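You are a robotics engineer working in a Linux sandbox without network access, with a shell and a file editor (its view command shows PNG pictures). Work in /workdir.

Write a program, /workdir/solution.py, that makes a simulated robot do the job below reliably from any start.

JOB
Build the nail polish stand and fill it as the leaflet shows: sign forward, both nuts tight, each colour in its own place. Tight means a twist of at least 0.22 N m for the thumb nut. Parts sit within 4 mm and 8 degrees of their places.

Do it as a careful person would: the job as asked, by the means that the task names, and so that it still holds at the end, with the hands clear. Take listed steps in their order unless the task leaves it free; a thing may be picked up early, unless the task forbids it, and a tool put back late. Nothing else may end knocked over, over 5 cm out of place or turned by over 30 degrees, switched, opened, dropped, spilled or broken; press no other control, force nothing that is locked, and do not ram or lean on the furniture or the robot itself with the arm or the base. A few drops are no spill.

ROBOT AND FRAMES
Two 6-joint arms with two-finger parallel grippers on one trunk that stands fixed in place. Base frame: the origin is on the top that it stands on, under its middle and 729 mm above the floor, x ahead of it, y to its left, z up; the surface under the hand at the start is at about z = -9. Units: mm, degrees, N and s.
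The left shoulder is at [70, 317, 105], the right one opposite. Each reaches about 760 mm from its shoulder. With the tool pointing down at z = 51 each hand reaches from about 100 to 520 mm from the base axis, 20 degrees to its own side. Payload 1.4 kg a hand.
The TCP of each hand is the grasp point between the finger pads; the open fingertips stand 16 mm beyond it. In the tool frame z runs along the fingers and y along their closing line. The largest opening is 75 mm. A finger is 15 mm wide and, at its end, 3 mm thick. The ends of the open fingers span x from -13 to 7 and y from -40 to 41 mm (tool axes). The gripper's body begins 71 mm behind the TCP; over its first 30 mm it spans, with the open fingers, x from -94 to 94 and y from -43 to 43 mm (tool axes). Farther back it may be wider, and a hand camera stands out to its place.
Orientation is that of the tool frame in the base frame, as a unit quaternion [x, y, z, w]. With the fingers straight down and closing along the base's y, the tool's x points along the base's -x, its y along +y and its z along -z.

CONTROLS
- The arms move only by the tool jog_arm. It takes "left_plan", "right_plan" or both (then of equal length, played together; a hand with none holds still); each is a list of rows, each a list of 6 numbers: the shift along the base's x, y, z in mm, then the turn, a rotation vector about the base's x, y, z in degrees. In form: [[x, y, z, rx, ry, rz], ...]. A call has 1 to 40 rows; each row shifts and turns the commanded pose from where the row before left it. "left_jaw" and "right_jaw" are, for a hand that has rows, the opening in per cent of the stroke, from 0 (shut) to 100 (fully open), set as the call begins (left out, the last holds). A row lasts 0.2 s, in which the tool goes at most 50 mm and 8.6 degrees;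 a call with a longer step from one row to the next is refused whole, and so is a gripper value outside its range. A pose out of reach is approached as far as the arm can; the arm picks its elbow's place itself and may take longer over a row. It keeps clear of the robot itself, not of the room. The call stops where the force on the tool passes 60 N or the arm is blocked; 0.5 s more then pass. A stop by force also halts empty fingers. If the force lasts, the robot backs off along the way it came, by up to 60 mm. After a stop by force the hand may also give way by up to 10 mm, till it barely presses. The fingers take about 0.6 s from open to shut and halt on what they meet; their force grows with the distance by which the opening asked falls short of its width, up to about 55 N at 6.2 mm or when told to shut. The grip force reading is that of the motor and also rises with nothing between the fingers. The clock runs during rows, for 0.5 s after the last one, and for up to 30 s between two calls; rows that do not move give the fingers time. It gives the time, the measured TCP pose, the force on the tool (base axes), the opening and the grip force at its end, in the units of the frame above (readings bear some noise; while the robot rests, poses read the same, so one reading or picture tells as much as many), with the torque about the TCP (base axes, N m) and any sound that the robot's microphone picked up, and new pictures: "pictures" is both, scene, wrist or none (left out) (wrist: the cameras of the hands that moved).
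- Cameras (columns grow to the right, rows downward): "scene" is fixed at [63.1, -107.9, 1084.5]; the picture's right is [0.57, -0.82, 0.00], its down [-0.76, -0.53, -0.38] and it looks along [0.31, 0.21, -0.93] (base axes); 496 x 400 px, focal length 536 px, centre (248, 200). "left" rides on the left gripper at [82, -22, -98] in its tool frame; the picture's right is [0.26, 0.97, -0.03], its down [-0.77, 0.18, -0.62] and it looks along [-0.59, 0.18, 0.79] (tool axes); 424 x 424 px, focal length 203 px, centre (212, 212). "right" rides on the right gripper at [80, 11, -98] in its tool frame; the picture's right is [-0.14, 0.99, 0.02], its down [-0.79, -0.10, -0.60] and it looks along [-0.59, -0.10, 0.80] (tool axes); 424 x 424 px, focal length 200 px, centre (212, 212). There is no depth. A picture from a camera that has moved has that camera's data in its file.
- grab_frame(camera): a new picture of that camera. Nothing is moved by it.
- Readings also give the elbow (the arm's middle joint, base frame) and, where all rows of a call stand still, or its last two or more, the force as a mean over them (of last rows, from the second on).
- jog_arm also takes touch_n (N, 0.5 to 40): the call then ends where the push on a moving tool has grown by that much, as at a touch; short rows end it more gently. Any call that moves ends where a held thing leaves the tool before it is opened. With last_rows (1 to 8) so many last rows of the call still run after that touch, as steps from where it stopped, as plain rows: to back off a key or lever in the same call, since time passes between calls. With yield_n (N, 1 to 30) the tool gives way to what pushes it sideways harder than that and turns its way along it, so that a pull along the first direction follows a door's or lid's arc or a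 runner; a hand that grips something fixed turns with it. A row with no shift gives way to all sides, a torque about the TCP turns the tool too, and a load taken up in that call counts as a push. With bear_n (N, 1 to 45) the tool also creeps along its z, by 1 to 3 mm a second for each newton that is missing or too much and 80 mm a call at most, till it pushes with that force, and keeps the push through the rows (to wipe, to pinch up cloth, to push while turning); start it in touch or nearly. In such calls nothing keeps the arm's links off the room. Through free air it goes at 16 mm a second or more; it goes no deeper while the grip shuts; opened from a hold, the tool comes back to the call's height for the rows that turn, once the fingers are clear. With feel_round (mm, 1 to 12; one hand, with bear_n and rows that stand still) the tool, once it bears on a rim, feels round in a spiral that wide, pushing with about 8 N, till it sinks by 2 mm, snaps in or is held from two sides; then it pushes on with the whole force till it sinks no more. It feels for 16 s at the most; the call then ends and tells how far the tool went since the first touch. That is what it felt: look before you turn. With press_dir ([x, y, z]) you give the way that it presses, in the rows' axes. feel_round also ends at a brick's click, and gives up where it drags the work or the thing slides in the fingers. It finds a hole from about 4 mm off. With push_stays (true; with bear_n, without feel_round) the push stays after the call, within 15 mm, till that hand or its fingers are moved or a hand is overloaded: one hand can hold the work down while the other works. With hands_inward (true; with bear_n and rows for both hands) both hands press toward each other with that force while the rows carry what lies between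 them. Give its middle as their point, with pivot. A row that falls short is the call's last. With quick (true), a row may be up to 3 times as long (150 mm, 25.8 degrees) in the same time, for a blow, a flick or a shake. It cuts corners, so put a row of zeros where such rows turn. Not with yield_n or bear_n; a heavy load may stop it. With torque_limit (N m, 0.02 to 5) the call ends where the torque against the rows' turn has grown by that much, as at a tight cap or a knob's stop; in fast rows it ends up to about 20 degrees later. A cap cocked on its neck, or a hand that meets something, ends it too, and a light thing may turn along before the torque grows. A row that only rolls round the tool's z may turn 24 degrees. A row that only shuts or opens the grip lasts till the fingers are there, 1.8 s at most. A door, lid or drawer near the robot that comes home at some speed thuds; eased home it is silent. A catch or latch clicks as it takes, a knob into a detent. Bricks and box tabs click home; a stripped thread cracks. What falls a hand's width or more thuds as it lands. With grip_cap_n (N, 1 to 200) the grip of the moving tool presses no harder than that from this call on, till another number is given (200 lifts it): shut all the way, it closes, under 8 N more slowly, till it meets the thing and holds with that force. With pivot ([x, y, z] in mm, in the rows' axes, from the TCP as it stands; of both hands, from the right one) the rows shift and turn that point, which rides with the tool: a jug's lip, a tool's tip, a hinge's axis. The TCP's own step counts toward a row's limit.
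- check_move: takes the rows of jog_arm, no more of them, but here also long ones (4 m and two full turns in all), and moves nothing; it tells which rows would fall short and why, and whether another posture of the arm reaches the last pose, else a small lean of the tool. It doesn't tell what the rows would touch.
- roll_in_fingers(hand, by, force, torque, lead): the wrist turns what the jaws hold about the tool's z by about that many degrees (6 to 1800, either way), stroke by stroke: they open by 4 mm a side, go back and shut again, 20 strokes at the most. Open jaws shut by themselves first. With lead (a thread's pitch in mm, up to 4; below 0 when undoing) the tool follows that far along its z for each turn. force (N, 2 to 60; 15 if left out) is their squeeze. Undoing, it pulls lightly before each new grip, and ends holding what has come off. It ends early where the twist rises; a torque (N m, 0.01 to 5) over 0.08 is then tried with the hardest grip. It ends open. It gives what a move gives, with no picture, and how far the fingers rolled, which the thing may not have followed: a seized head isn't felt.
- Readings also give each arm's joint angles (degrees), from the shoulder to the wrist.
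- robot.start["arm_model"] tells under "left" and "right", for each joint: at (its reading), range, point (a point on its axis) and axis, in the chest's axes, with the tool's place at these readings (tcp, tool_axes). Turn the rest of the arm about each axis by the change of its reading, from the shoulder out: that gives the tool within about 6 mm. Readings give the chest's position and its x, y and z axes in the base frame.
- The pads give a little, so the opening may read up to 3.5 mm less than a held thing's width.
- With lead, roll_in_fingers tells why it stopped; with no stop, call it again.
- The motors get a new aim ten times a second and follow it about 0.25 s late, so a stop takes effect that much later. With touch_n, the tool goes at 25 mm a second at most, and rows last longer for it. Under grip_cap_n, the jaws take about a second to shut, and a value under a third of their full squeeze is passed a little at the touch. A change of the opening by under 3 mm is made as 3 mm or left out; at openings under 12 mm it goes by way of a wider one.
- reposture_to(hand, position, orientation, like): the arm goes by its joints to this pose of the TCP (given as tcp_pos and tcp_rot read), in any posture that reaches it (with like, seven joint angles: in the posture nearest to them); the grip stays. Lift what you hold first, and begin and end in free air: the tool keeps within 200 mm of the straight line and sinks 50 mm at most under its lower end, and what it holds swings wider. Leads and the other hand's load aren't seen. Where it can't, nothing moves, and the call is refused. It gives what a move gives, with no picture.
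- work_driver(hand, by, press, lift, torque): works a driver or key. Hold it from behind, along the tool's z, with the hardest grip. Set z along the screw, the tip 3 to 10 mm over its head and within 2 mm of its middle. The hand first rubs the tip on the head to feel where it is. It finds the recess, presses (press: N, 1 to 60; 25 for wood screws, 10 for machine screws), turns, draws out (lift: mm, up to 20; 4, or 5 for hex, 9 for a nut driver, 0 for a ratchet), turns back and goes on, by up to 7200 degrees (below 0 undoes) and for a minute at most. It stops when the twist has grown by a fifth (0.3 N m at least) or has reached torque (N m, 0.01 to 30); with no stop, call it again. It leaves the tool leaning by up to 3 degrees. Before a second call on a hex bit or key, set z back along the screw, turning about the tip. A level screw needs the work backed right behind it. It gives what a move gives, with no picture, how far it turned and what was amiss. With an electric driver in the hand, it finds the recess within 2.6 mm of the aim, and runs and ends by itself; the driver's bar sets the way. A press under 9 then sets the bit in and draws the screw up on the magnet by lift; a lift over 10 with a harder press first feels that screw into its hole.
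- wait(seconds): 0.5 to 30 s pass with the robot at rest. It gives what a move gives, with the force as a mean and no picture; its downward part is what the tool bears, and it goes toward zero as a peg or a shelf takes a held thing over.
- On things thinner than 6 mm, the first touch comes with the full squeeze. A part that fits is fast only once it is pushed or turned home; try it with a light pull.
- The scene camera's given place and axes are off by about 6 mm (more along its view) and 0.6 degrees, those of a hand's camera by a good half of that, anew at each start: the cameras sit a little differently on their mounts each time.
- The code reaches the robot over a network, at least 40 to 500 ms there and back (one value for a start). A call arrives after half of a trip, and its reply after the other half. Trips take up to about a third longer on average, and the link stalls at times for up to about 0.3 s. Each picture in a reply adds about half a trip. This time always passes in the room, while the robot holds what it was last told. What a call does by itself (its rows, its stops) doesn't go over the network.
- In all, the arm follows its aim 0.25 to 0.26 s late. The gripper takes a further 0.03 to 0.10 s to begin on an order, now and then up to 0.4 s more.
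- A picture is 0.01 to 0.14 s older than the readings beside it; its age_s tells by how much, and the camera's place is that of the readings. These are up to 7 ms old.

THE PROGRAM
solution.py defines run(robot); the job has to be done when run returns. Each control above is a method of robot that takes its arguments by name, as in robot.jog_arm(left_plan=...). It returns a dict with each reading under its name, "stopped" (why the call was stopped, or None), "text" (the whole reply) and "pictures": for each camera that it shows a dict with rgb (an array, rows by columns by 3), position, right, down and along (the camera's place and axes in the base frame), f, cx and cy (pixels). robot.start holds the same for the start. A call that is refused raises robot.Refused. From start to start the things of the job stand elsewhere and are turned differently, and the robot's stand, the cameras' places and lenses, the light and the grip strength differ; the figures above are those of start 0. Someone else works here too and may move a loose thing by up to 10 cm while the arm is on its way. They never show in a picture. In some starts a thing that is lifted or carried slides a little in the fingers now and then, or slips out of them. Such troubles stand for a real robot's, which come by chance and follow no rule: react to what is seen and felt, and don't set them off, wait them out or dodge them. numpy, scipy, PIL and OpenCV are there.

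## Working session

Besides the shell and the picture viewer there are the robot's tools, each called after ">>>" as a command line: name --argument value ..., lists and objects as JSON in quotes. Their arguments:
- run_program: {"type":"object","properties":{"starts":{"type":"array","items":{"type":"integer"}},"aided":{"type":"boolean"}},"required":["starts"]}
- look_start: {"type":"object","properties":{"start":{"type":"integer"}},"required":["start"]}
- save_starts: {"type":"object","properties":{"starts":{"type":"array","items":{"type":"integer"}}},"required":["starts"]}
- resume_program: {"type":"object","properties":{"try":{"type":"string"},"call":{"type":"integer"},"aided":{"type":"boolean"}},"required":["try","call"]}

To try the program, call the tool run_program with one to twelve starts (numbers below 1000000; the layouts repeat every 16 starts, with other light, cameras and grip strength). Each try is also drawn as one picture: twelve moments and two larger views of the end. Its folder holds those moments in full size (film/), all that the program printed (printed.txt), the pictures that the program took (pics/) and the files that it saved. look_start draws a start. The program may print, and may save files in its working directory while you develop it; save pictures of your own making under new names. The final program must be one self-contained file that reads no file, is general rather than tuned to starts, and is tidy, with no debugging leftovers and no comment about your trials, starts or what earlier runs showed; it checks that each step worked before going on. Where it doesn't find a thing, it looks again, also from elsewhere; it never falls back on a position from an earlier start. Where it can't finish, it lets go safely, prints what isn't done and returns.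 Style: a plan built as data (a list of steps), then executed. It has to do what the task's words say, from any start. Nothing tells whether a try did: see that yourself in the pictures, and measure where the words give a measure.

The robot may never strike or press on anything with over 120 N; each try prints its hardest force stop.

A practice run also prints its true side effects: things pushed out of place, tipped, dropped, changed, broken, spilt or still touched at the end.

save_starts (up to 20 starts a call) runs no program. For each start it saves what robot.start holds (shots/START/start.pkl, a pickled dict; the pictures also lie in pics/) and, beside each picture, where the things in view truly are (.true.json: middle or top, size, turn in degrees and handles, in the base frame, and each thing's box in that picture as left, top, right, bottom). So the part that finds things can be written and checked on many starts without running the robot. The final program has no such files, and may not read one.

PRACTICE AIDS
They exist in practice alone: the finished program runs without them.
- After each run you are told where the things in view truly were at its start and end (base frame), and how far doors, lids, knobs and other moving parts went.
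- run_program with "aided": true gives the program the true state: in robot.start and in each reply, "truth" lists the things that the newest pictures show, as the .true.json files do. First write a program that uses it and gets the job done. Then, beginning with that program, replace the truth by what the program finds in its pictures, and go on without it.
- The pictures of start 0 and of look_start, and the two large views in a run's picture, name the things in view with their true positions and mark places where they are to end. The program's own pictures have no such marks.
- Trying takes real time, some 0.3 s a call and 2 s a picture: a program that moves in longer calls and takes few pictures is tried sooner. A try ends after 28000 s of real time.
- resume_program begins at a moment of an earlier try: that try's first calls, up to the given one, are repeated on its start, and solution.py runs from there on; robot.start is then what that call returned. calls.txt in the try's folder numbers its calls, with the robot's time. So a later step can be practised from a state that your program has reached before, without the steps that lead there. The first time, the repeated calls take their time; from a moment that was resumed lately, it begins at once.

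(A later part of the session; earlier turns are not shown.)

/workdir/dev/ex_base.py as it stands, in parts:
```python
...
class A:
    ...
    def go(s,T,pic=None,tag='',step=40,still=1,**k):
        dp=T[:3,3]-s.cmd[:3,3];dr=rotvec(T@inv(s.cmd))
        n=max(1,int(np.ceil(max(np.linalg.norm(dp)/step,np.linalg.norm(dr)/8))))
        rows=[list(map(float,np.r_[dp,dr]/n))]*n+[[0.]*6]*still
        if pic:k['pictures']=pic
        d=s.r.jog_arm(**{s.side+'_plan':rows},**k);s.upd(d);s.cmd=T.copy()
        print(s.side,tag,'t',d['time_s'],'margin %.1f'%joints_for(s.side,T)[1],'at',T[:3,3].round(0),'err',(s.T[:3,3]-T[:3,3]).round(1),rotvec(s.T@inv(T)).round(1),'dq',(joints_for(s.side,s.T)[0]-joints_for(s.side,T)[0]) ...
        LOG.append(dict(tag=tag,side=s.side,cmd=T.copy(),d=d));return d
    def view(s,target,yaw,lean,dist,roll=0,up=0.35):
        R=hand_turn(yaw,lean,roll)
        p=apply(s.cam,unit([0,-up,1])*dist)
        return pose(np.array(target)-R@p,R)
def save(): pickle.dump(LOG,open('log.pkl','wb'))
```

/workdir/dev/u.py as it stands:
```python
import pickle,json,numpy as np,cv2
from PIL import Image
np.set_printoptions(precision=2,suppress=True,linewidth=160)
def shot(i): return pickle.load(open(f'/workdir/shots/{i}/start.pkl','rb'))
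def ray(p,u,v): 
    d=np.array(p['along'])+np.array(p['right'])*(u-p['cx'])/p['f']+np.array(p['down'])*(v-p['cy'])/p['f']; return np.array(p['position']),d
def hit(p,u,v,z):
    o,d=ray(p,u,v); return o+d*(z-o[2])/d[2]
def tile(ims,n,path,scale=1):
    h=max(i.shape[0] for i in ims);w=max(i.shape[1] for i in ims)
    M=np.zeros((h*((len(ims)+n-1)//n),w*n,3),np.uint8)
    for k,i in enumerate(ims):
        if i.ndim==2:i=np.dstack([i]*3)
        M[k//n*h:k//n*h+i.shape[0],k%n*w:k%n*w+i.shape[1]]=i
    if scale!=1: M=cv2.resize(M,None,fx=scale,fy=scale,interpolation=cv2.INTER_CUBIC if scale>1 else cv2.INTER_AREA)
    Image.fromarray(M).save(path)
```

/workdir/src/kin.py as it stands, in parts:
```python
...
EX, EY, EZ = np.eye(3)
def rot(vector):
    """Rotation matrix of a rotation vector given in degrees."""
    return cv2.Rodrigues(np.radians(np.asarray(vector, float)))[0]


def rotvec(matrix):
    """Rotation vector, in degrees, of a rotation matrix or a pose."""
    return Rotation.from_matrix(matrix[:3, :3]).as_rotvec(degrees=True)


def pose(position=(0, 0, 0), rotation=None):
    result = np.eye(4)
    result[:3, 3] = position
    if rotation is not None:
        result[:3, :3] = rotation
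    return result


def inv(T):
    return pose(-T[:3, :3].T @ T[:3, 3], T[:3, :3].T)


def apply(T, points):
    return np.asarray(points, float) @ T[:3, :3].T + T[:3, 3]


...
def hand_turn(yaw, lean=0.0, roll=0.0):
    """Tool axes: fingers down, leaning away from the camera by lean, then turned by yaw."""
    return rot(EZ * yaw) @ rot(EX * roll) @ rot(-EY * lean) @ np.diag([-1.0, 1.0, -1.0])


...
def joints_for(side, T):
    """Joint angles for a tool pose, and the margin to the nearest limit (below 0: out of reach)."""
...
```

```bash
cd /workdir; ls runs/004_start0 runs/004_start0/pics | head -30; head -c 9000 runs/004_start0/printed.txt; cd dev; python3 - <<'E'
from u import *
L=pickle.load(open('../runs/004_start0/log.pkl','rb'))
P=[(e['tag'],e['d']['pictures'][e['side']]) for e in L if e['d'].get('pictures')]
print([ (i,t) for i,(t,p) in enumerate(P)])
tile([p['rgb'][::-1,::-1] for t,p in P[:6]],3,'../v/a.png',1.5)
E
```

```text
runs/004_start0:
calls.txt
film
film.png
log.pkl
pics
printed.txt
solution.py

runs/004_start0/pics:
000_left.json
000_left.png
000_right.json
000_right.png
000_scene.json
000_scene.png
004_left.json
004_left.png
006_left.json
006_left.png
007_left.json
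007_left.png
008_left.json
008_left.png
010_left.json
010_left.png
011_left.json
011_left.png
012_left.json
012_left.png
['Refused', 'start'] /workdir/runs/004_start0
left zero t 1.1 margin 13.4 at [161. 543. 125.] err [0.1 0.  0. ] [0. 0. 0.] dq [-0.02  0.01 -0.01  0.    0.    0.02] F [0.0, -0.2, -0.4] None
left zero t 2.5 margin 13.4 at [161. 543. 125.] err [0.1 0.  0. ] [0. 0. 0.] dq [-0.02  0.01 -0.01  0.    0.    0.02] F [0.8, 0.2, -0.3] None
left up t 4.8 margin 9.7 at [200. 500. 250.] err [-2.   0.3 -5.1] [-0.8  1.  -0.1] dq [ 0.13  0.49  0.49  0.33  0.39 -0.52] F [0.8, -0.2, -2.0] None
time_s: 4.8
left_tcp_pos: [198.0, 500.3, 244.9]
left_tcp_rot: [-0.166, 0.942, 0.047, 0.287]
left_force: [0.8, -0.2, -2.0]
left_torque: [0.02, 0.02, -0.03]
left_width: 75.0
left_finger_force: 0.1
left_joint angles: [-64.9, -16.3, 0.0, 92.6, 78.6, 66.7, -39.6]
left_elbow: [37.1, 251.2, 358.1]
right_tcp_pos: [397.1, -294.3, 124.5]
right_tcp_rot: [0.001, 1.0, 0.005, -0.008]
right_force: [-0.4, 0.2, -0.3]
right_torque: [0.0, -0.02, 0.01]
right_width: 75.0
right_finger_force: 0.1
right_joint angles: [0.6, 25.4, 0.0, 73.7, 81.8, 89.4, 0.7]
right_elbow: [193.0, -298.9, 343.8]
left joints allow a turn about the tool's z of: [80.0, -170.0]
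chest position: [0.1, 0.1, 105.0]
chest axes: [[1.0, 0.0, 0.0], [0.0, 1.0, 0.0], [0.0, 0.0, 1.0]]
left leaf t 6.7 margin 28.6 at [300. 380. 280.] err [-0.7 -0.5  0.8] [-0.3  0.1 -0.3] dq [ 0.31  0.18 -0.44  0.54 -0.61 -0.28] F [0.5, 0.2, 1.7] None
time_s: 6.7
left_tcp_pos: [299.3, 379.5, 280.8]
left_tcp_rot: [-0.093, 0.902, 0.041, 0.419]
left_force: [0.5, 0.2, 1.7]
left_torque: [-0.02, 0.03, -0.03]
left_width: 75.0
left_finger_force: 0.0
left_joint angles: [-22.8, -30.2, 0.0, 101.1, 60.0, 81.3, -7.2]
left_elbow: [-43.9, 256.0, 332.9]
right_tcp_pos: [397.1, -294.3, 124.5]
right_tcp_rot: [0.001, 1.0, 0.005, -0.008]
right_force: [0.0, -1.1, 0.7]
right_torque: [-0.01, 0.0, -0.02]
right_width: 75.0
right_finger_force: 0.0
right_joint angles: [0.6, 25.4, 0.0, 73.7, 81.8, 89.4, 0.7]
right_elbow: [193.0, -298.9, 343.8]
left joints allow a turn about the tool's z of: [120.0, -130.0]
chest position: [0.1, 0.1, 105.0]
chest axes: [[1.0, 0.0, 0.0], [0.0, 1.0, 0.0], [0.0, 0.0, 1.0]] {'position': array([178.7, 332.5, 281.2]), 'right': array([-0.3799,  0.9075, -0.1787]), 'down': array([-0.0151,  0.1871,  0.9823]), 'along': array([ 0.9249,  0.3759, -0.0574]), 'f': 203.0, 'cx': 212.0, 'cy': 212.0, 'age_s': 0.04}
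left leaf t 8.9 margin 51.5 at [400. 500. 280.] err [-2.9 -2.2 -4.5] [-0.7  0.6  0.2] dq [ 0.03 -0.39  0.81  0.41  0.03  0.29] F [-1.2, -1.9, -1.7] None
left leaf t 11.0 margin 53.8 at [440. 350. 280.] err [-0.2  0.1 -1.9] [-0.3  0.5 -0.6] dq [ 0.41  0.18 -0.05  0.32 -0.98 -0.32] F [0.9, 0.5, 1.8] None
left leaf t 13.1 margin 65.3 at [440. 480. 230.] err [-1.1 -1.   4.6] [-0.1 -0.3  0.2] dq [-0.04 -0.37 -0.55  0.67  0.1   0.38] F [1.0, -0.3, 0.5] None
left leaf t 15.2 margin 66.1 at [470. 340. 230.] err [-1.3 -0.3 -1.1] [-0.2  0.3 -0.5] dq [ 0.24 -0.14  0.13  0.29 -0.74 -0.27] F [-1.2, 0.0, 0.6] None
left side t 17.6 margin 26.1 at [300. 260. 220.] err [ 2.4  0.3 -1. ] [-0.2 -0.3 -0.2] dq [ 0.52 -0.03  0.44 -0.93 -0.55 -0.52] F [-0.9, 0.3, -1.4] None
left side t 19.5 margin 27.9 at [320. 250. 130.] err [ 2.3 -1.2  2. ] [-0.5  0.1 -0.1] dq [ 0.36  0.64 -0.72  0.02 -0.59  0.14] F [1.3, -0.3, 1.9] None
left side t 21.3 margin 29.2 at [330. 250.  90.] err [-3.   1.7 -2.6] [ 0.7  0.2 -0.2] dq [-0.22 -0.49  0.72  0.07  0.44 -0.42] F [-1.0, 0.5, 0.1] None
left base t 23.8 margin 10.4 at [270. 250. 150.] err [-1.1  0.9 -1.2] [ 0.2 -0.3  0.2] dq [ 0.05 -0.53  0.7  -0.41  0.22  0.16] F [-1.8, 0.8, -1.2] None
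left base t 25.7 margin 25.2 at [250. 170.  70.] err [2.6 1.7 4.8] [-0.1 -0.5 -0.2] dq [ 0.46 -0.31 -0.89  0.75  0.15 -0.71] F [0.0, 0.2, 1.4] None
left base t 29.3 margin 38.5 at [250. 170.  70.] err [1.3 0.5 0.3] [0.5 0.3 0.6] dq [ 0.07  0.67 -0.63  0.4   0.39  0.49] F [1.2, -1.1, 0.1] None
left nuts t 31.4 margin 29.7 at [330.  50.  70.] err [-0.4  0.8 -0.5] [-0.6 -0.5 -0. ] dq [ 0.1  -0.9   1.36 -1.24 -0.15 -0.12] F [-1.5, 2.6, -0.6] None
left nuts t 32.9 margin 32.6 at [340.  25.  45.] err [-4.1  3.5  0.6] [ 0.1  0.5 -0. ] dq [ 0.06 -0.86  1.15  0.09 -0.29 -0.03] F [-2.0, 2.6, -0.3] None
left nuts t 35.4 margin 39.8 at [340.  25.  45.] err [ 1.5 -1.4  0.5] [ 0.5 -0.2  0.4] dq [-0.37  0.42 -0.76  0.57  0.91  0.14] F [0.3, -1.0, 1.8] None
left free t 38.6 margin 13.6 at [250. 200. 120.] err [-0.6 -1.7 -1. ] [-0.2 -0.3 -0.3] dq [-0.41 -0.32  0.46 -0.55 -0.07  0.07] F [0.0, -1.1, -0.4] None
left step t 39.9 margin 13.6 at [252. 200. 120.] err [-1.8 -0.7 -1.4] [-0.2 -0.2 -0.1] dq [-0.24 -0.56  0.8  -0.54 -0.12  0.13] F [-1.4, -0.4, -0.7] None
left step t 41.2 margin 13.7 at [254. 200. 120.] err [-2.6 -0.4 -1.8] [-0.1 -0.1  0. ] dq [-0.27 -0.61  0.96 -0.5  -0.06  0.27] F [-1.7, -0.1, -0.6] None
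left step t 42.5 margin 13.7 at [256. 200. 120.] err [-1.5 -1.1 -1.1] [-0.2 -0.2  0.2] dq [-0.24 -0.49  0.68 -0.49 -0.12  0.47] F [-3.0, 0.1, -0.9] None
left step t 43.8 margin 13.7 at [258. 200. 120.] err [-1.7 -1.  -1.2] [-0.2 -0.1  0.3] dq [-0.19 -0.45  0.68 -0.43 -0.17  0.53] F [-0.9, 1.1, -0.9] None
left step t 45.1 margin 13.7 at [260. 200. 120.] err [-2.  -0.8 -1.3] [-0.2 -0.1  0.3] dq [-0.17 -0.53  0.78 -0.45 -0.17  0.51] F [-1.8, 0.4, -0.1] None
left step t 46.5 margin 13.7 at [262. 200. 120.] err [-2.  -0.9 -1.3] [-0.1 -0.1  0.3] dq [-0.25 -0.48  0.74 -0.41 -0.06  0.6 ] F [-1.3, 0.4, -1.3] None
left step t 47.8 margin 13.7 at [260. 200. 120.] err [-0.1 -0.9 -1.3] [-0.1 -0.1  0.3] dq [-0.1  -0.09  0.37 -0.42 -0.06  0.44] F [-0.2, -0.2, -0.2] None
left step t 49.1 margin 13.7 at [258. 200. 120.] err [ 1.7 -1.3 -1.2] [-0.1 -0.1  0.2] dq [-0.05  0.31 -0.04 -0.41 -0.06  0.27] F [0.1, -0.4, 0.1] None
left step t 50.4 margin 13.7 at [256. 200. 120.] err [ 3.5 -1.4 -1.1] [-0.2 -0.1  0.2] dq [ 0.15  0.64 -0.38 -0.45 -0.17  0.08] F [1.2, -0.3, 0.4] None
left step t 51.8 margin 13.7 at [254. 200. 120.] err [ 3.8 -0.9 -0.4] [-0.2 -0.5  0.2] dq [ 0.2   0.36 -0.33 -0.54 -0.03  0.03] F [2.2, -0.8, 0.3] None
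left step t 53.1 margin 13.6 at [252. 200. 120.] err [ 3.7 -0.5 -0.5] [-0.3 -0.3  0.1] dq [ 0.35  0.37 -0.29 -0.53 -0.18 -0.24] F [1.5, -0.5, 0.9] None
left step t 54.4 margin 13.6 at [250. 200. 120.] err [ 3.5 -0.3 -0.9] [-0.2 -0.2  0.1] dq [ 0.34  0.45 -0.26 -0.5  -0.12 -0.23] F [1.6, 0.5, 1.3] None
left step t 55.7 margin 13.6 at [250. 202. 120.] err [ 3.4 -1.2 -0.5] [-0.2 -0.3  0.3] dq [ 0.15  0.39 -0.31 -0.49 -0.08  0.19] F [0.7, -1.0, 1.3] None
left step t 57.0 margin 13.6 at [250. 204. 120.] err [ 3.3 -2.6  0. ] [-0.3 -0.3  0.3] dq [-0.08  0.45 -0.47 -0.42 -0.19  0.43] F [1.0, -0.8, 0.1] None
left step t 58.4 margin 13.6 at [250. 206. 120.] err [ 2.7 -1.8 -0.6] [-0.2 -0.2  0.3] dq [-0.01  0.4  -0.27 -0.43 -0.13  0.36] F [0.8, -0.6, 0.2] None
left step t 59.7 margin 13.6 at [250. 208. 120.] err [ 3.  -2.3 -0.5] [-0.2 -0.3  0.3] dq [-0.12  0.4  -0.32 -0.49 -0.09  0.47] F [0.5, -1.7, -0.4] None
left step t 61.0 margin 13.5 at [250. 210. 120.] err [ 2.9 -2.1 -0.6] [-0.2 -0.3  0.3] dq [-0.09  0.37 -0.26 -0.51 -0.09  0.44] F [1.3, -1.0, 1.4] None
left step t 62.3 margin 13.5 at [250. 212. 120.] err [ 2.8 -2.1 -0.9] [-0.2 -0.3  0.3] dq [-0.11  0.35 -0.17 -0.58 -0.09  0.45] F [1.4, -1.0, 0.7] None
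left step t 63.6 margin 13.5 at [250. 210. 120.] err [ 2.3 -0.7 -0.6] [-0.2 -0.3  0.2] dq [ 0.14  0.14 -0.05 -0.49 -0.09  0.09] F [1.0, 0.5, 0.1] None
left step t 65.0 margin 13.6 at [250. 208. 120.] err [ 2.1  0.3 -0.8] [-0.2 -0.3  0.2] dq [ 0.33  0.02  0.1  -0.53 -0.09 -0.1 ] F [0.2, -1.0, 0.4] None
left step t 66.3 margin 13.6 at [250. 206. 120.] err [ 1.4  0.7 -0.8] [-0.2 -0.3  0.1] dq [ 0.34 -0.15  0.26 -0.52 -0.09 -0.23] F [-0.3, 1.0, 0.5] None
left step t 67.6 margin 13.6 at [250. 204. 120.] err [ 0.7  0.8 -0.7] [-0.2 -0.3  0.1] dq [ 0.3  -0.3   0.38 -0.48 -0.08 -0.19] F [-0.9, 0.3, -0.6] None
left step t 68.9 margin 13.6 at [250. 202. 120.] err [ 0.3  1.4 -0.6] [-0.2 -0.3  0.1] dq [ 0.39 -0.43  0.48 -0.45 -0.08 -0.27] F [-1.4, 0.1, -1.4] None
left step t 70.2 margin 13.6 at [250. 200. 120.] err [-0.6  1.  -0.8] [-0.2 -0.2  0.1] dq [ 0.25 -0.48  0.59 -0.41 -0.12 -0.14] F [-0.2, 0.7, -1.3] None
left step t 71.6 margin 13.1 at [250. 200. 122.] err [-0.3  1.1 -1.9] [-0.2 -0.2  0.1] dq [ 0.3  -0.43  0.79 -0.66 -0.12 -0.19] F [-1.1, 0.4, -0.8] None
left step t 72.9 margin 12.7 at [250. 200. 124.] err [-0.1  1.1 -2. ] [-0.2 -0.3  0.1] dq [ 0.29 -0.49  0.84 -0.77 -0.08 -0.17] F [-1.5, 1.3, -0.7] None
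left step t 74.2 margin 12.2 at [250. 200. 126.] err [-0.4  0.7 -1.7] [-0.2 -0.2  0.1] dq [ 0.21 -0.42  0.73 -0.62 -0.12 -0.09] F [-1.0, 0.6, -1.1] None
left step t 75.5 margin 11.8 at [250. 200. 128.] err [-0.4  0.9 -2.6] [-0.2 -0.2  0.1] dq [ 0.25 -0.44  0.96 -0.82 -0.12 -0.13] F [-1.3, 0.4, -0.1] None
left step t 76.8 margin 11.3 at [250. 200. 130.] err [-0.1  0.8 -2.4] [-0.2 -0.3  0.1] dq [ 0.23 -0.47  0.92 -0.86 -0.08 -0.11] F [-1.2, 0.9, -0.9] None
left step t 78.2 margin 10.9 at [250. 200. 132.] err [-0.1  0.9 -2. ] [-0.2 -0.2  0.1] dq [ 0.28 -0.38  0.77 -0.69 -0.1[(0, 'leaf'), (1, 'leaf'), (2, 'leaf'), (3, 'leaf'), (4, 'leaf'), (5, 'side'), (6, 'side'), (7, 'side'), (8, 'base'), (9, 'base'), (10, 'base'), (11, 'nuts'), (12, 'nuts'), (13, 'nuts'), (14, 'shelves'), (15, 'shelves'), (16, 'shelves'), (17, 'shelves'), (18, 'sign'), (19, 'sign'), (20, 'sign'), (21, 'hand'), (22, 'free'), (23, 'hand'), (24, 'free'), (25, 'hand')]
```

View /workdir/v/a.png

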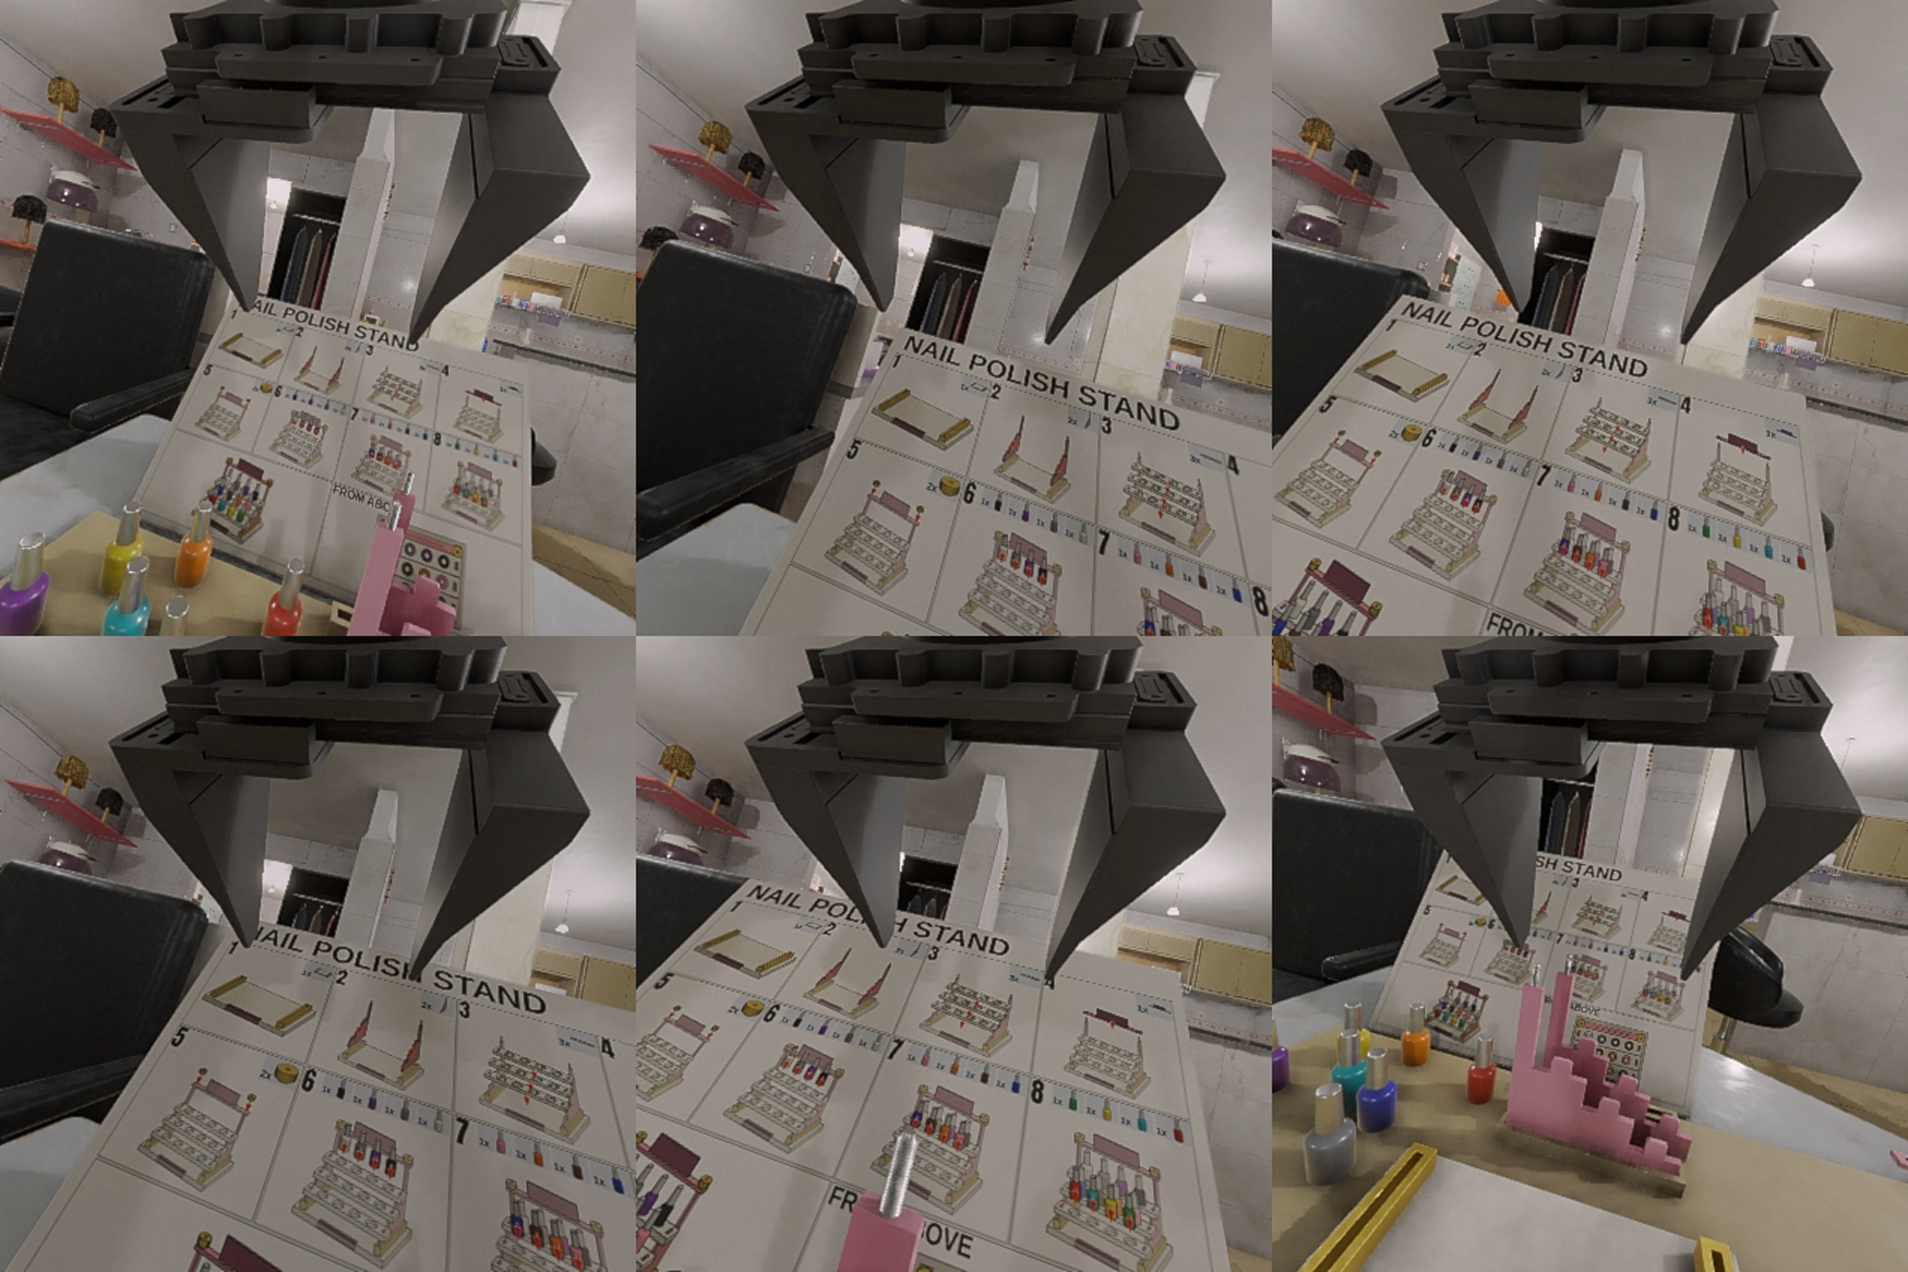

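```bash
cd /workdir/dev; python3 - <<'E'
from u import *
L=pickle.load(open('../runs/004_start0/log.pkl','rb'))
P=[(e['tag'],e['d']['pictures'][e['side']]) for e in L if e['d'].get('pictures')]
tile([P[i][1]['rgb'][::-1,::-1] for i in (6,7,8,9,10,13)],3,'../v/a.png',1.5)
tile([P[i][1]['rgb'][::-1,::-1] for i in (16,17,19,20,23,25)],3,'../v/b.png',1.5)
print([e['d']['truth'] for e in L if e['tag']=='nuts'][1])
E
ls -la --time-style=full-iso ../runs/004_start0 | head
```

```text
[{'name': 'stepped side', 'centre': [385.0, 261.0, 85.0], 'size': [6.0, 150.0, 164.0], 'yaw': 12.0, 'tilt': 0, 'foot_top_z': [3.0, 167.0]}, {'name': 'stepped side', 'centre': [424.0, 255.0, 85.0], 'size': [6.0, 150.0, 164.0], 'yaw': 6.0, 'tilt': 0, 'foot_top_z': [3.0, 167.0]}, {'name': 'polish shelf', 'centre': [303.0, -195.0, 18.0], 'size': [222.0, 42.0, 11.0], 'yaw': 98.0, 'tilt': 0, 'foot_top_z': [13.0, 24.0]}, {'name': 'polish shelf', 'centre': [383.0, -162.0, 18.0], 'size': [222.0, 42.0, 11.0], 'yaw': 95.0, 'tilt': 0, 'foot_top_z': [13.0, 24.0]}, {'name': 'polish shelf', 'centre': [473.0, -143.0, 18.0], 'size': [222.0, 42.0, 11.0], 'yaw': -82.0, 'tilt': 0, 'foot_top_z': [13.0, 24.0]}, {'name': 'header sign', 'centre': [545.0, -130.0, 34.0], 'size': [222.0, 18.0, 42.0], 'yaw': -89.0, 'tilt': 0, 'foot_top_z': [13.0, 55.0]}, {'name': 'display polish bottle', 'centre': [393.0, 384.0, 37.0], 'size': [28.0, 28.0, 69.0], 'yaw': 37.0, 'tilt': 0, 'foot_top_z': [3.0, 72.0]}, {'name': 'display polish bottle', 'centre': [327.0, 475.0, 37.0], 'size': [28.0, 28.0, 69.0], 'yaw': 44.0, 'tilt': 0, 'foot_top_z': [3.0, 72.0]}, {'name': 'display polish bottle', 'centre': [358.0, 523.0, 37.0], 'size': [28.0, 28.0, 69.0], 'yaw': 131.0, 'tilt': 0, 'foot_top_z': [3.0, 72.0]}, {'name': 'display polish bottle', 'centre':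 [236.0, 484.0, 37.0], 'size': [28.0, 28.0, 69.0], 'yaw': 154.0, 'tilt': 0, 'foot_top_z': [3.0, 72.0]}, {'name': 'display polish bottle', 'centre': [323.0, 433.0, 37.0], 'size': [28.0, 28.0, 69.0], 'yaw': -95.0, 'tilt': 0, 'foot_top_z': [3.0, 72.0]}, {'name': 'display polish bottle', 'centre': [117.0, 440.0, 37.0], 'size': [28.0, 28.0, 69.0], 'yaw': 28.0, 'tilt': 0, 'foot_top_z': [3.0, 72.0]}, {'name': 'display polish bottle', 'centre': [396.0, 479.0, 37.0], 'size': [28.0, 28.0, 69.0], 'yaw': -54.0, 'tilt': 0, 'foot_top_z': [3.0, 72.0]}, {'name': 'display polish bottle', 'centre': [114.0, 395.0, 37.0], 'size': [28.0, 28.0, 69.0], 'yaw': -89.0, 'tilt': 0, 'foot_top_z': [3.0, 72.0]}, {'name': 'display polish bottle', 'centre': [245.0, 559.0, 37.0], 'size': [28.0, 28.0, 69.0], 'yaw': 115.0, 'tilt': 0, 'foot_top_z': [3.0, 72.0]}, {'name': 'display polish bottle', 'centre': [281.0, 419.0, 37.0], 'size': [28.0, 28.0, 69.0], 'yaw': 127.0, 'tilt': 0, 'foot_top_z': [3.0, 72.0]}]
total 15932
drwxr-xr-x 4 agent agent     4096 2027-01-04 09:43:57.691702038 +0000 .
drwxr-xr-x 4 agent agent     4096 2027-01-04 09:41:45.423696459 +0000 ..
-rw-r--r-- 1 agent agent     1180 1970-01-01 00:00:00.000000000 +0000 calls.txt
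drwxr-xr-x 2 agent agent     4096 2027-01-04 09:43:57.683702038 +0000 film
-rw-r--r-- 1 agent agent  1352742 1970-01-01 00:00:00.000000000 +0000 film.png
-rw-r--r-- 1 agent agent 14917567 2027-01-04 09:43:49.359701687 +0000 log.pkl
drwxr-xr-x 2 agent agent     4096 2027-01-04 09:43:49.337991682 +0000 pics
-rw-r--r-- 1 agent agent    11792 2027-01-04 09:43:49.339701686 +0000 printed.txt
-rw-r--r-- 1 agent agent     7076 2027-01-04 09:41:45.432405148 +0000 solution.py
```

View /workdir/v/a.png

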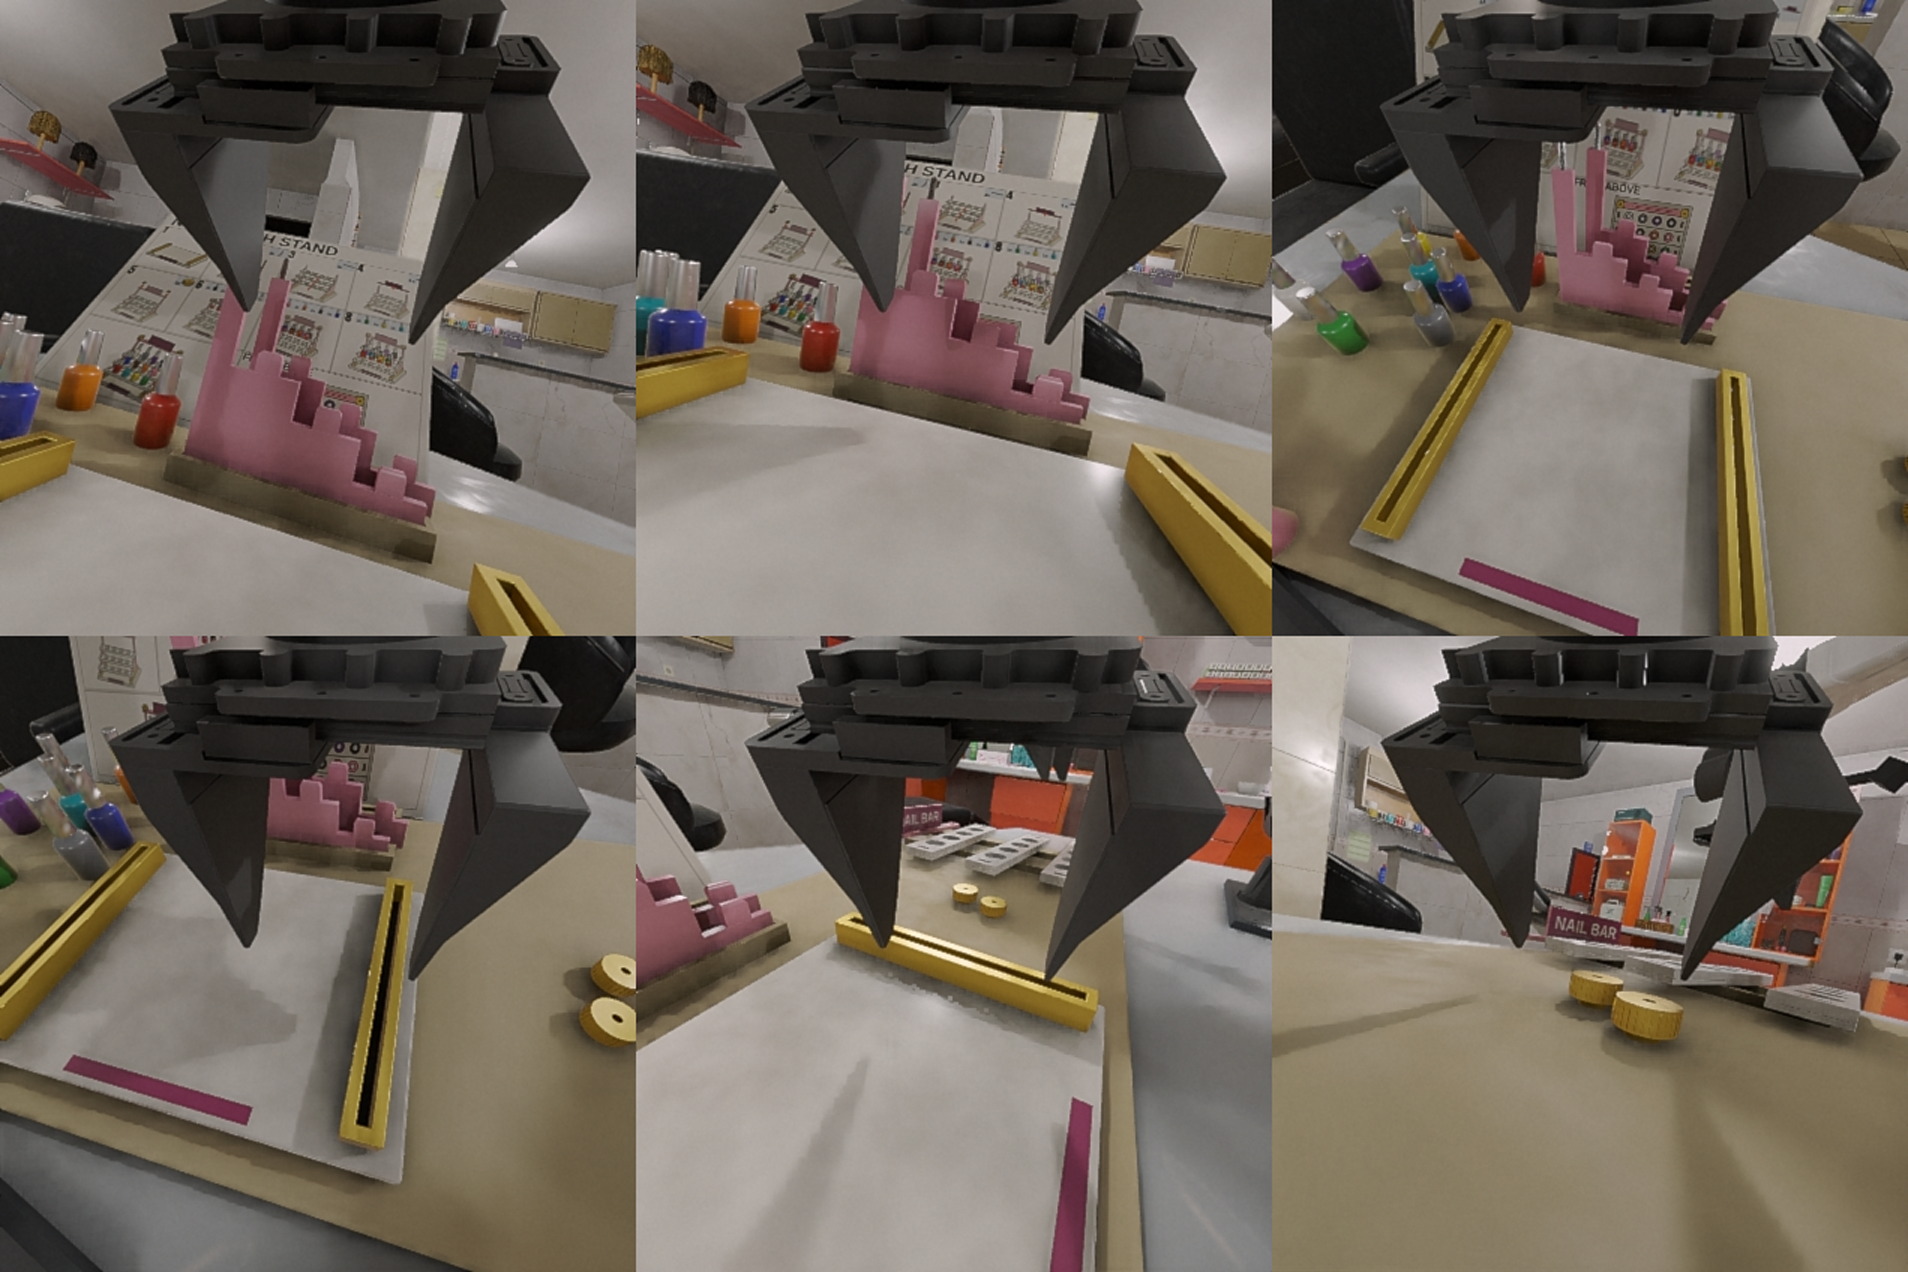

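View /workdir/v/b.png

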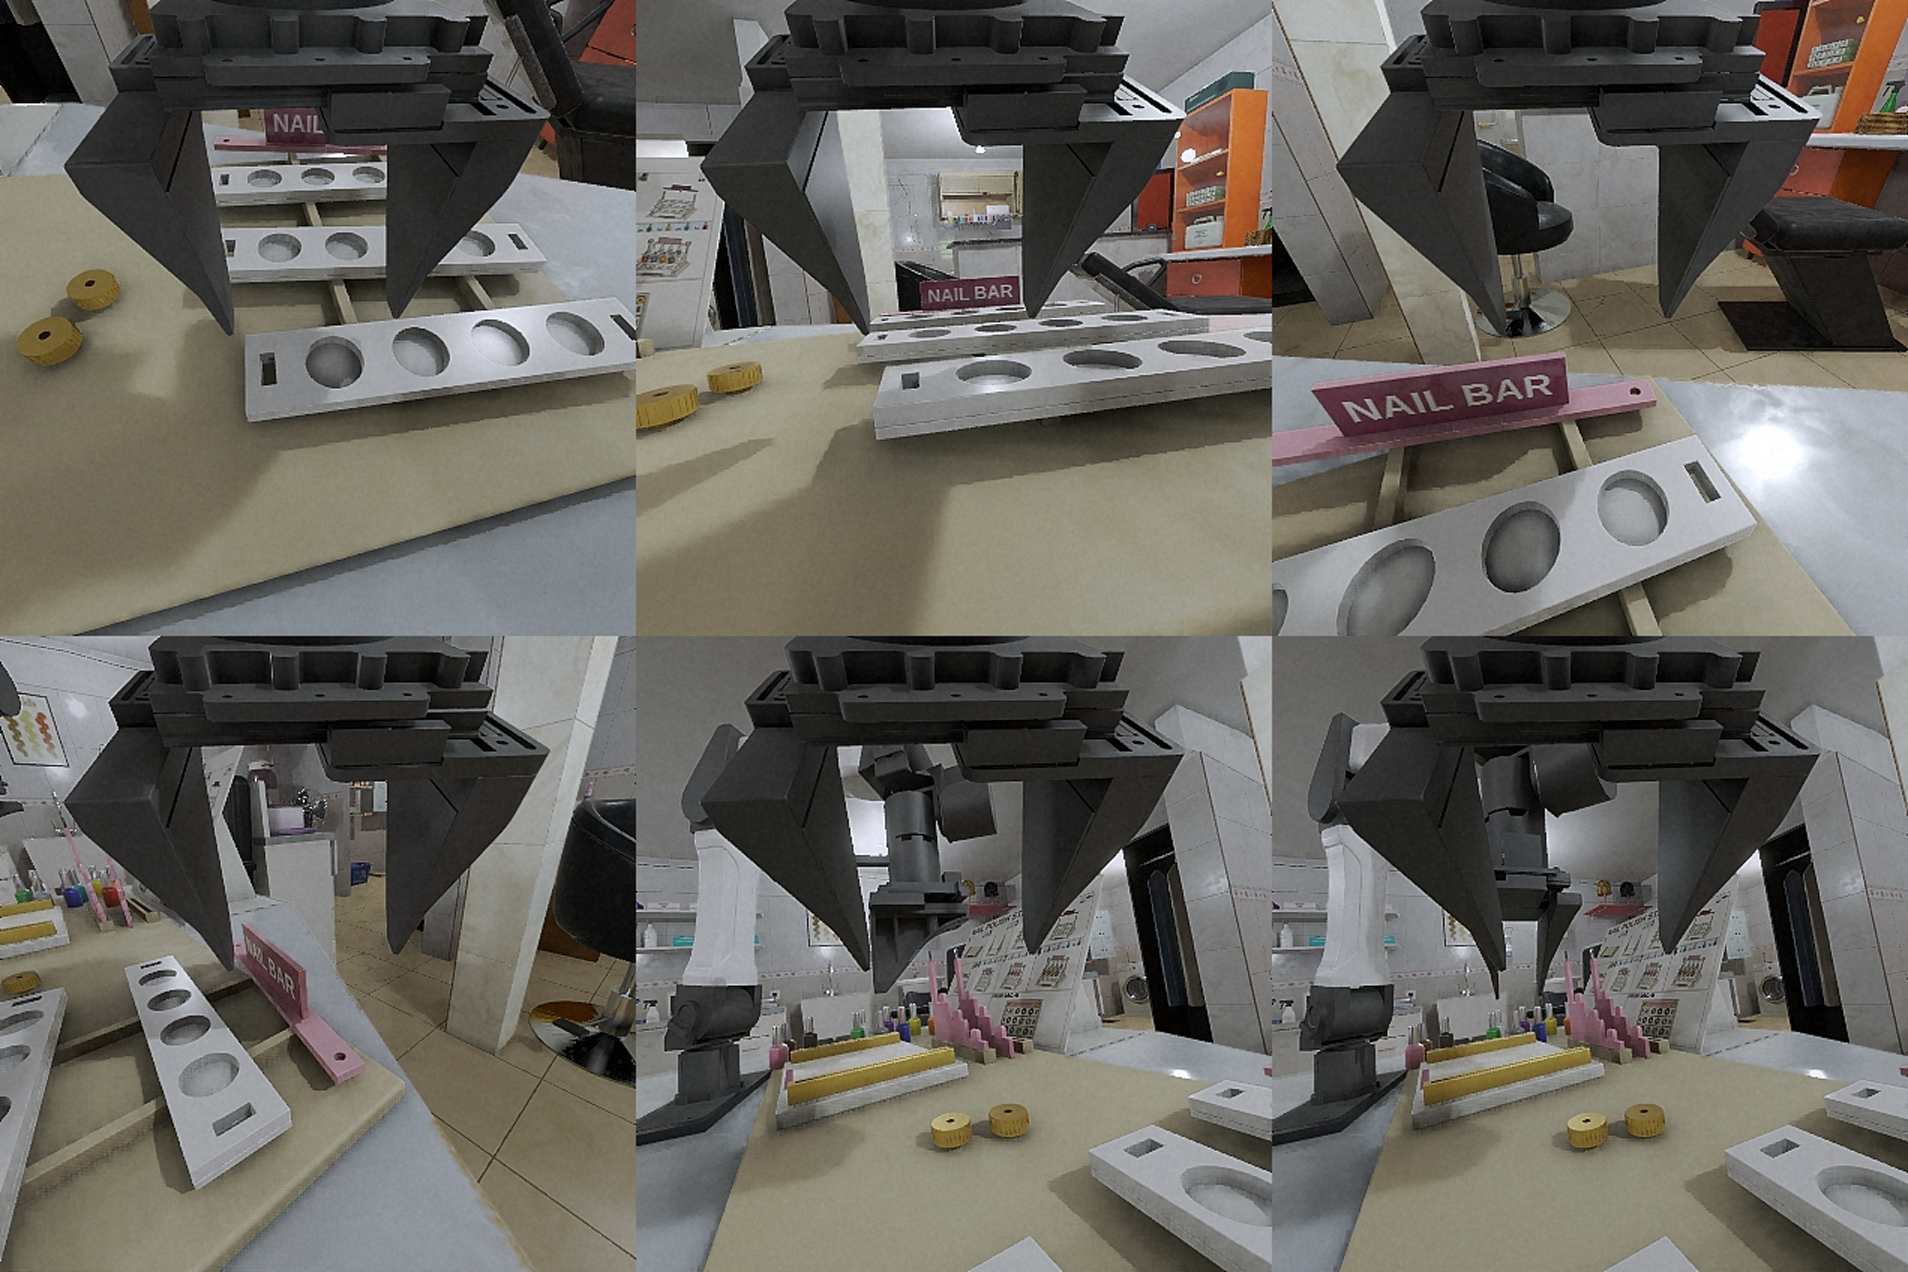

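```bash
cd /workdir
cat > dev/ex2.py <<'E'
def clear(T,truth):
    pts=[[x,y,z] for x in(-94,-40,0) for y in(-65,0,65) for z in(-65,-100)]+[[x,y,16] for x in(-13,7) for y in (-41,41)]+[[-45,y,-25] for y in(-55,55)]+[[0,y,-25] for y in(-55,55)]+[[95,y,z] for y in(-35,35) for z in(-85,-120)]+[[-44,0,-170],[-44,0,-240]]
    P=apply(T,pts);m=P[:,2].min()-32
    for t in truth:
        q=np.abs((P-t['centre'])@rot(EZ*t['yaw']))-np.array(t['size'])/2
        m=min(m,np.linalg.norm(np.maximum(q,0),axis=1).min()-15)
    s=truth[0];q=(P-s['centre'])@rot(EZ*s['yaw'])
    d=np.where((q[:,1]>-150)&(P[:,2]<380),100+P[:,2]*0.45-q[:,0],99)
    return min(m,d.min()-10)
def run(robot):
    np.set_printoptions(suppress=True,linewidth=200)
    L=A(robot,'left');R=A(robot,'right');tr=robot.start['truth']
    rng=np.random.default_rng(1)
    s=tr[0];S=pose(s['centre'],rot(EZ*s['yaw']))
    base=apply(S,[-133,15,-70])
    def path(a,T):
        dp=T[:3,3]-a.cmd[:3,3];dr=rotvec(T@inv(a.cmd))
        return all(joints_for(a.side,X)[1]>4 and clear(X,tr)>0 for X in [pose(a.cmd[:3,3]+dp*t,rot(dr*t)@a.cmd[:3,:3]) for t in np.linspace(.1,1,15)])
    try:
        for a,n in((L,36),(R,30)):
            k=0
            while k<n:
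                if a is L: tg=base+rng.uniform(-90,90,3)*[1,1,0] if k%3 else apply(S,[0,rng.uniform(-60,70),rng.uniform(-50,50)])
                elif k<18: tg=np.array(tr[2+k%4]['centre'])+[0,rng.uniform(-100,100),0]
                else: tg=base+[60,rng.uniform(-220,-50),0]
                T=a.view(tg,rng.uniform(-130,130),rng.uniform(-10,55),rng.uniform(130,300),rng.uniform(-25,25))
                if path(a,T): a.go(T,'wrist','v');k+=1
            if a is L:
                for _ in range(1000):
                    T=pose([200,450,200]+rng.uniform(-50,50,3),hand_turn(rng.uniform(-50,50),30))
                    if path(a,T):a.go(T);break
    finally: save()
E
cat src/kin.py dev/ex_base.py dev/ex2.py | sed "s/^        print(s.side,tag/        if d['stopped']: print(s.side,tag/" > solution.py
```

```text
(no output)
```

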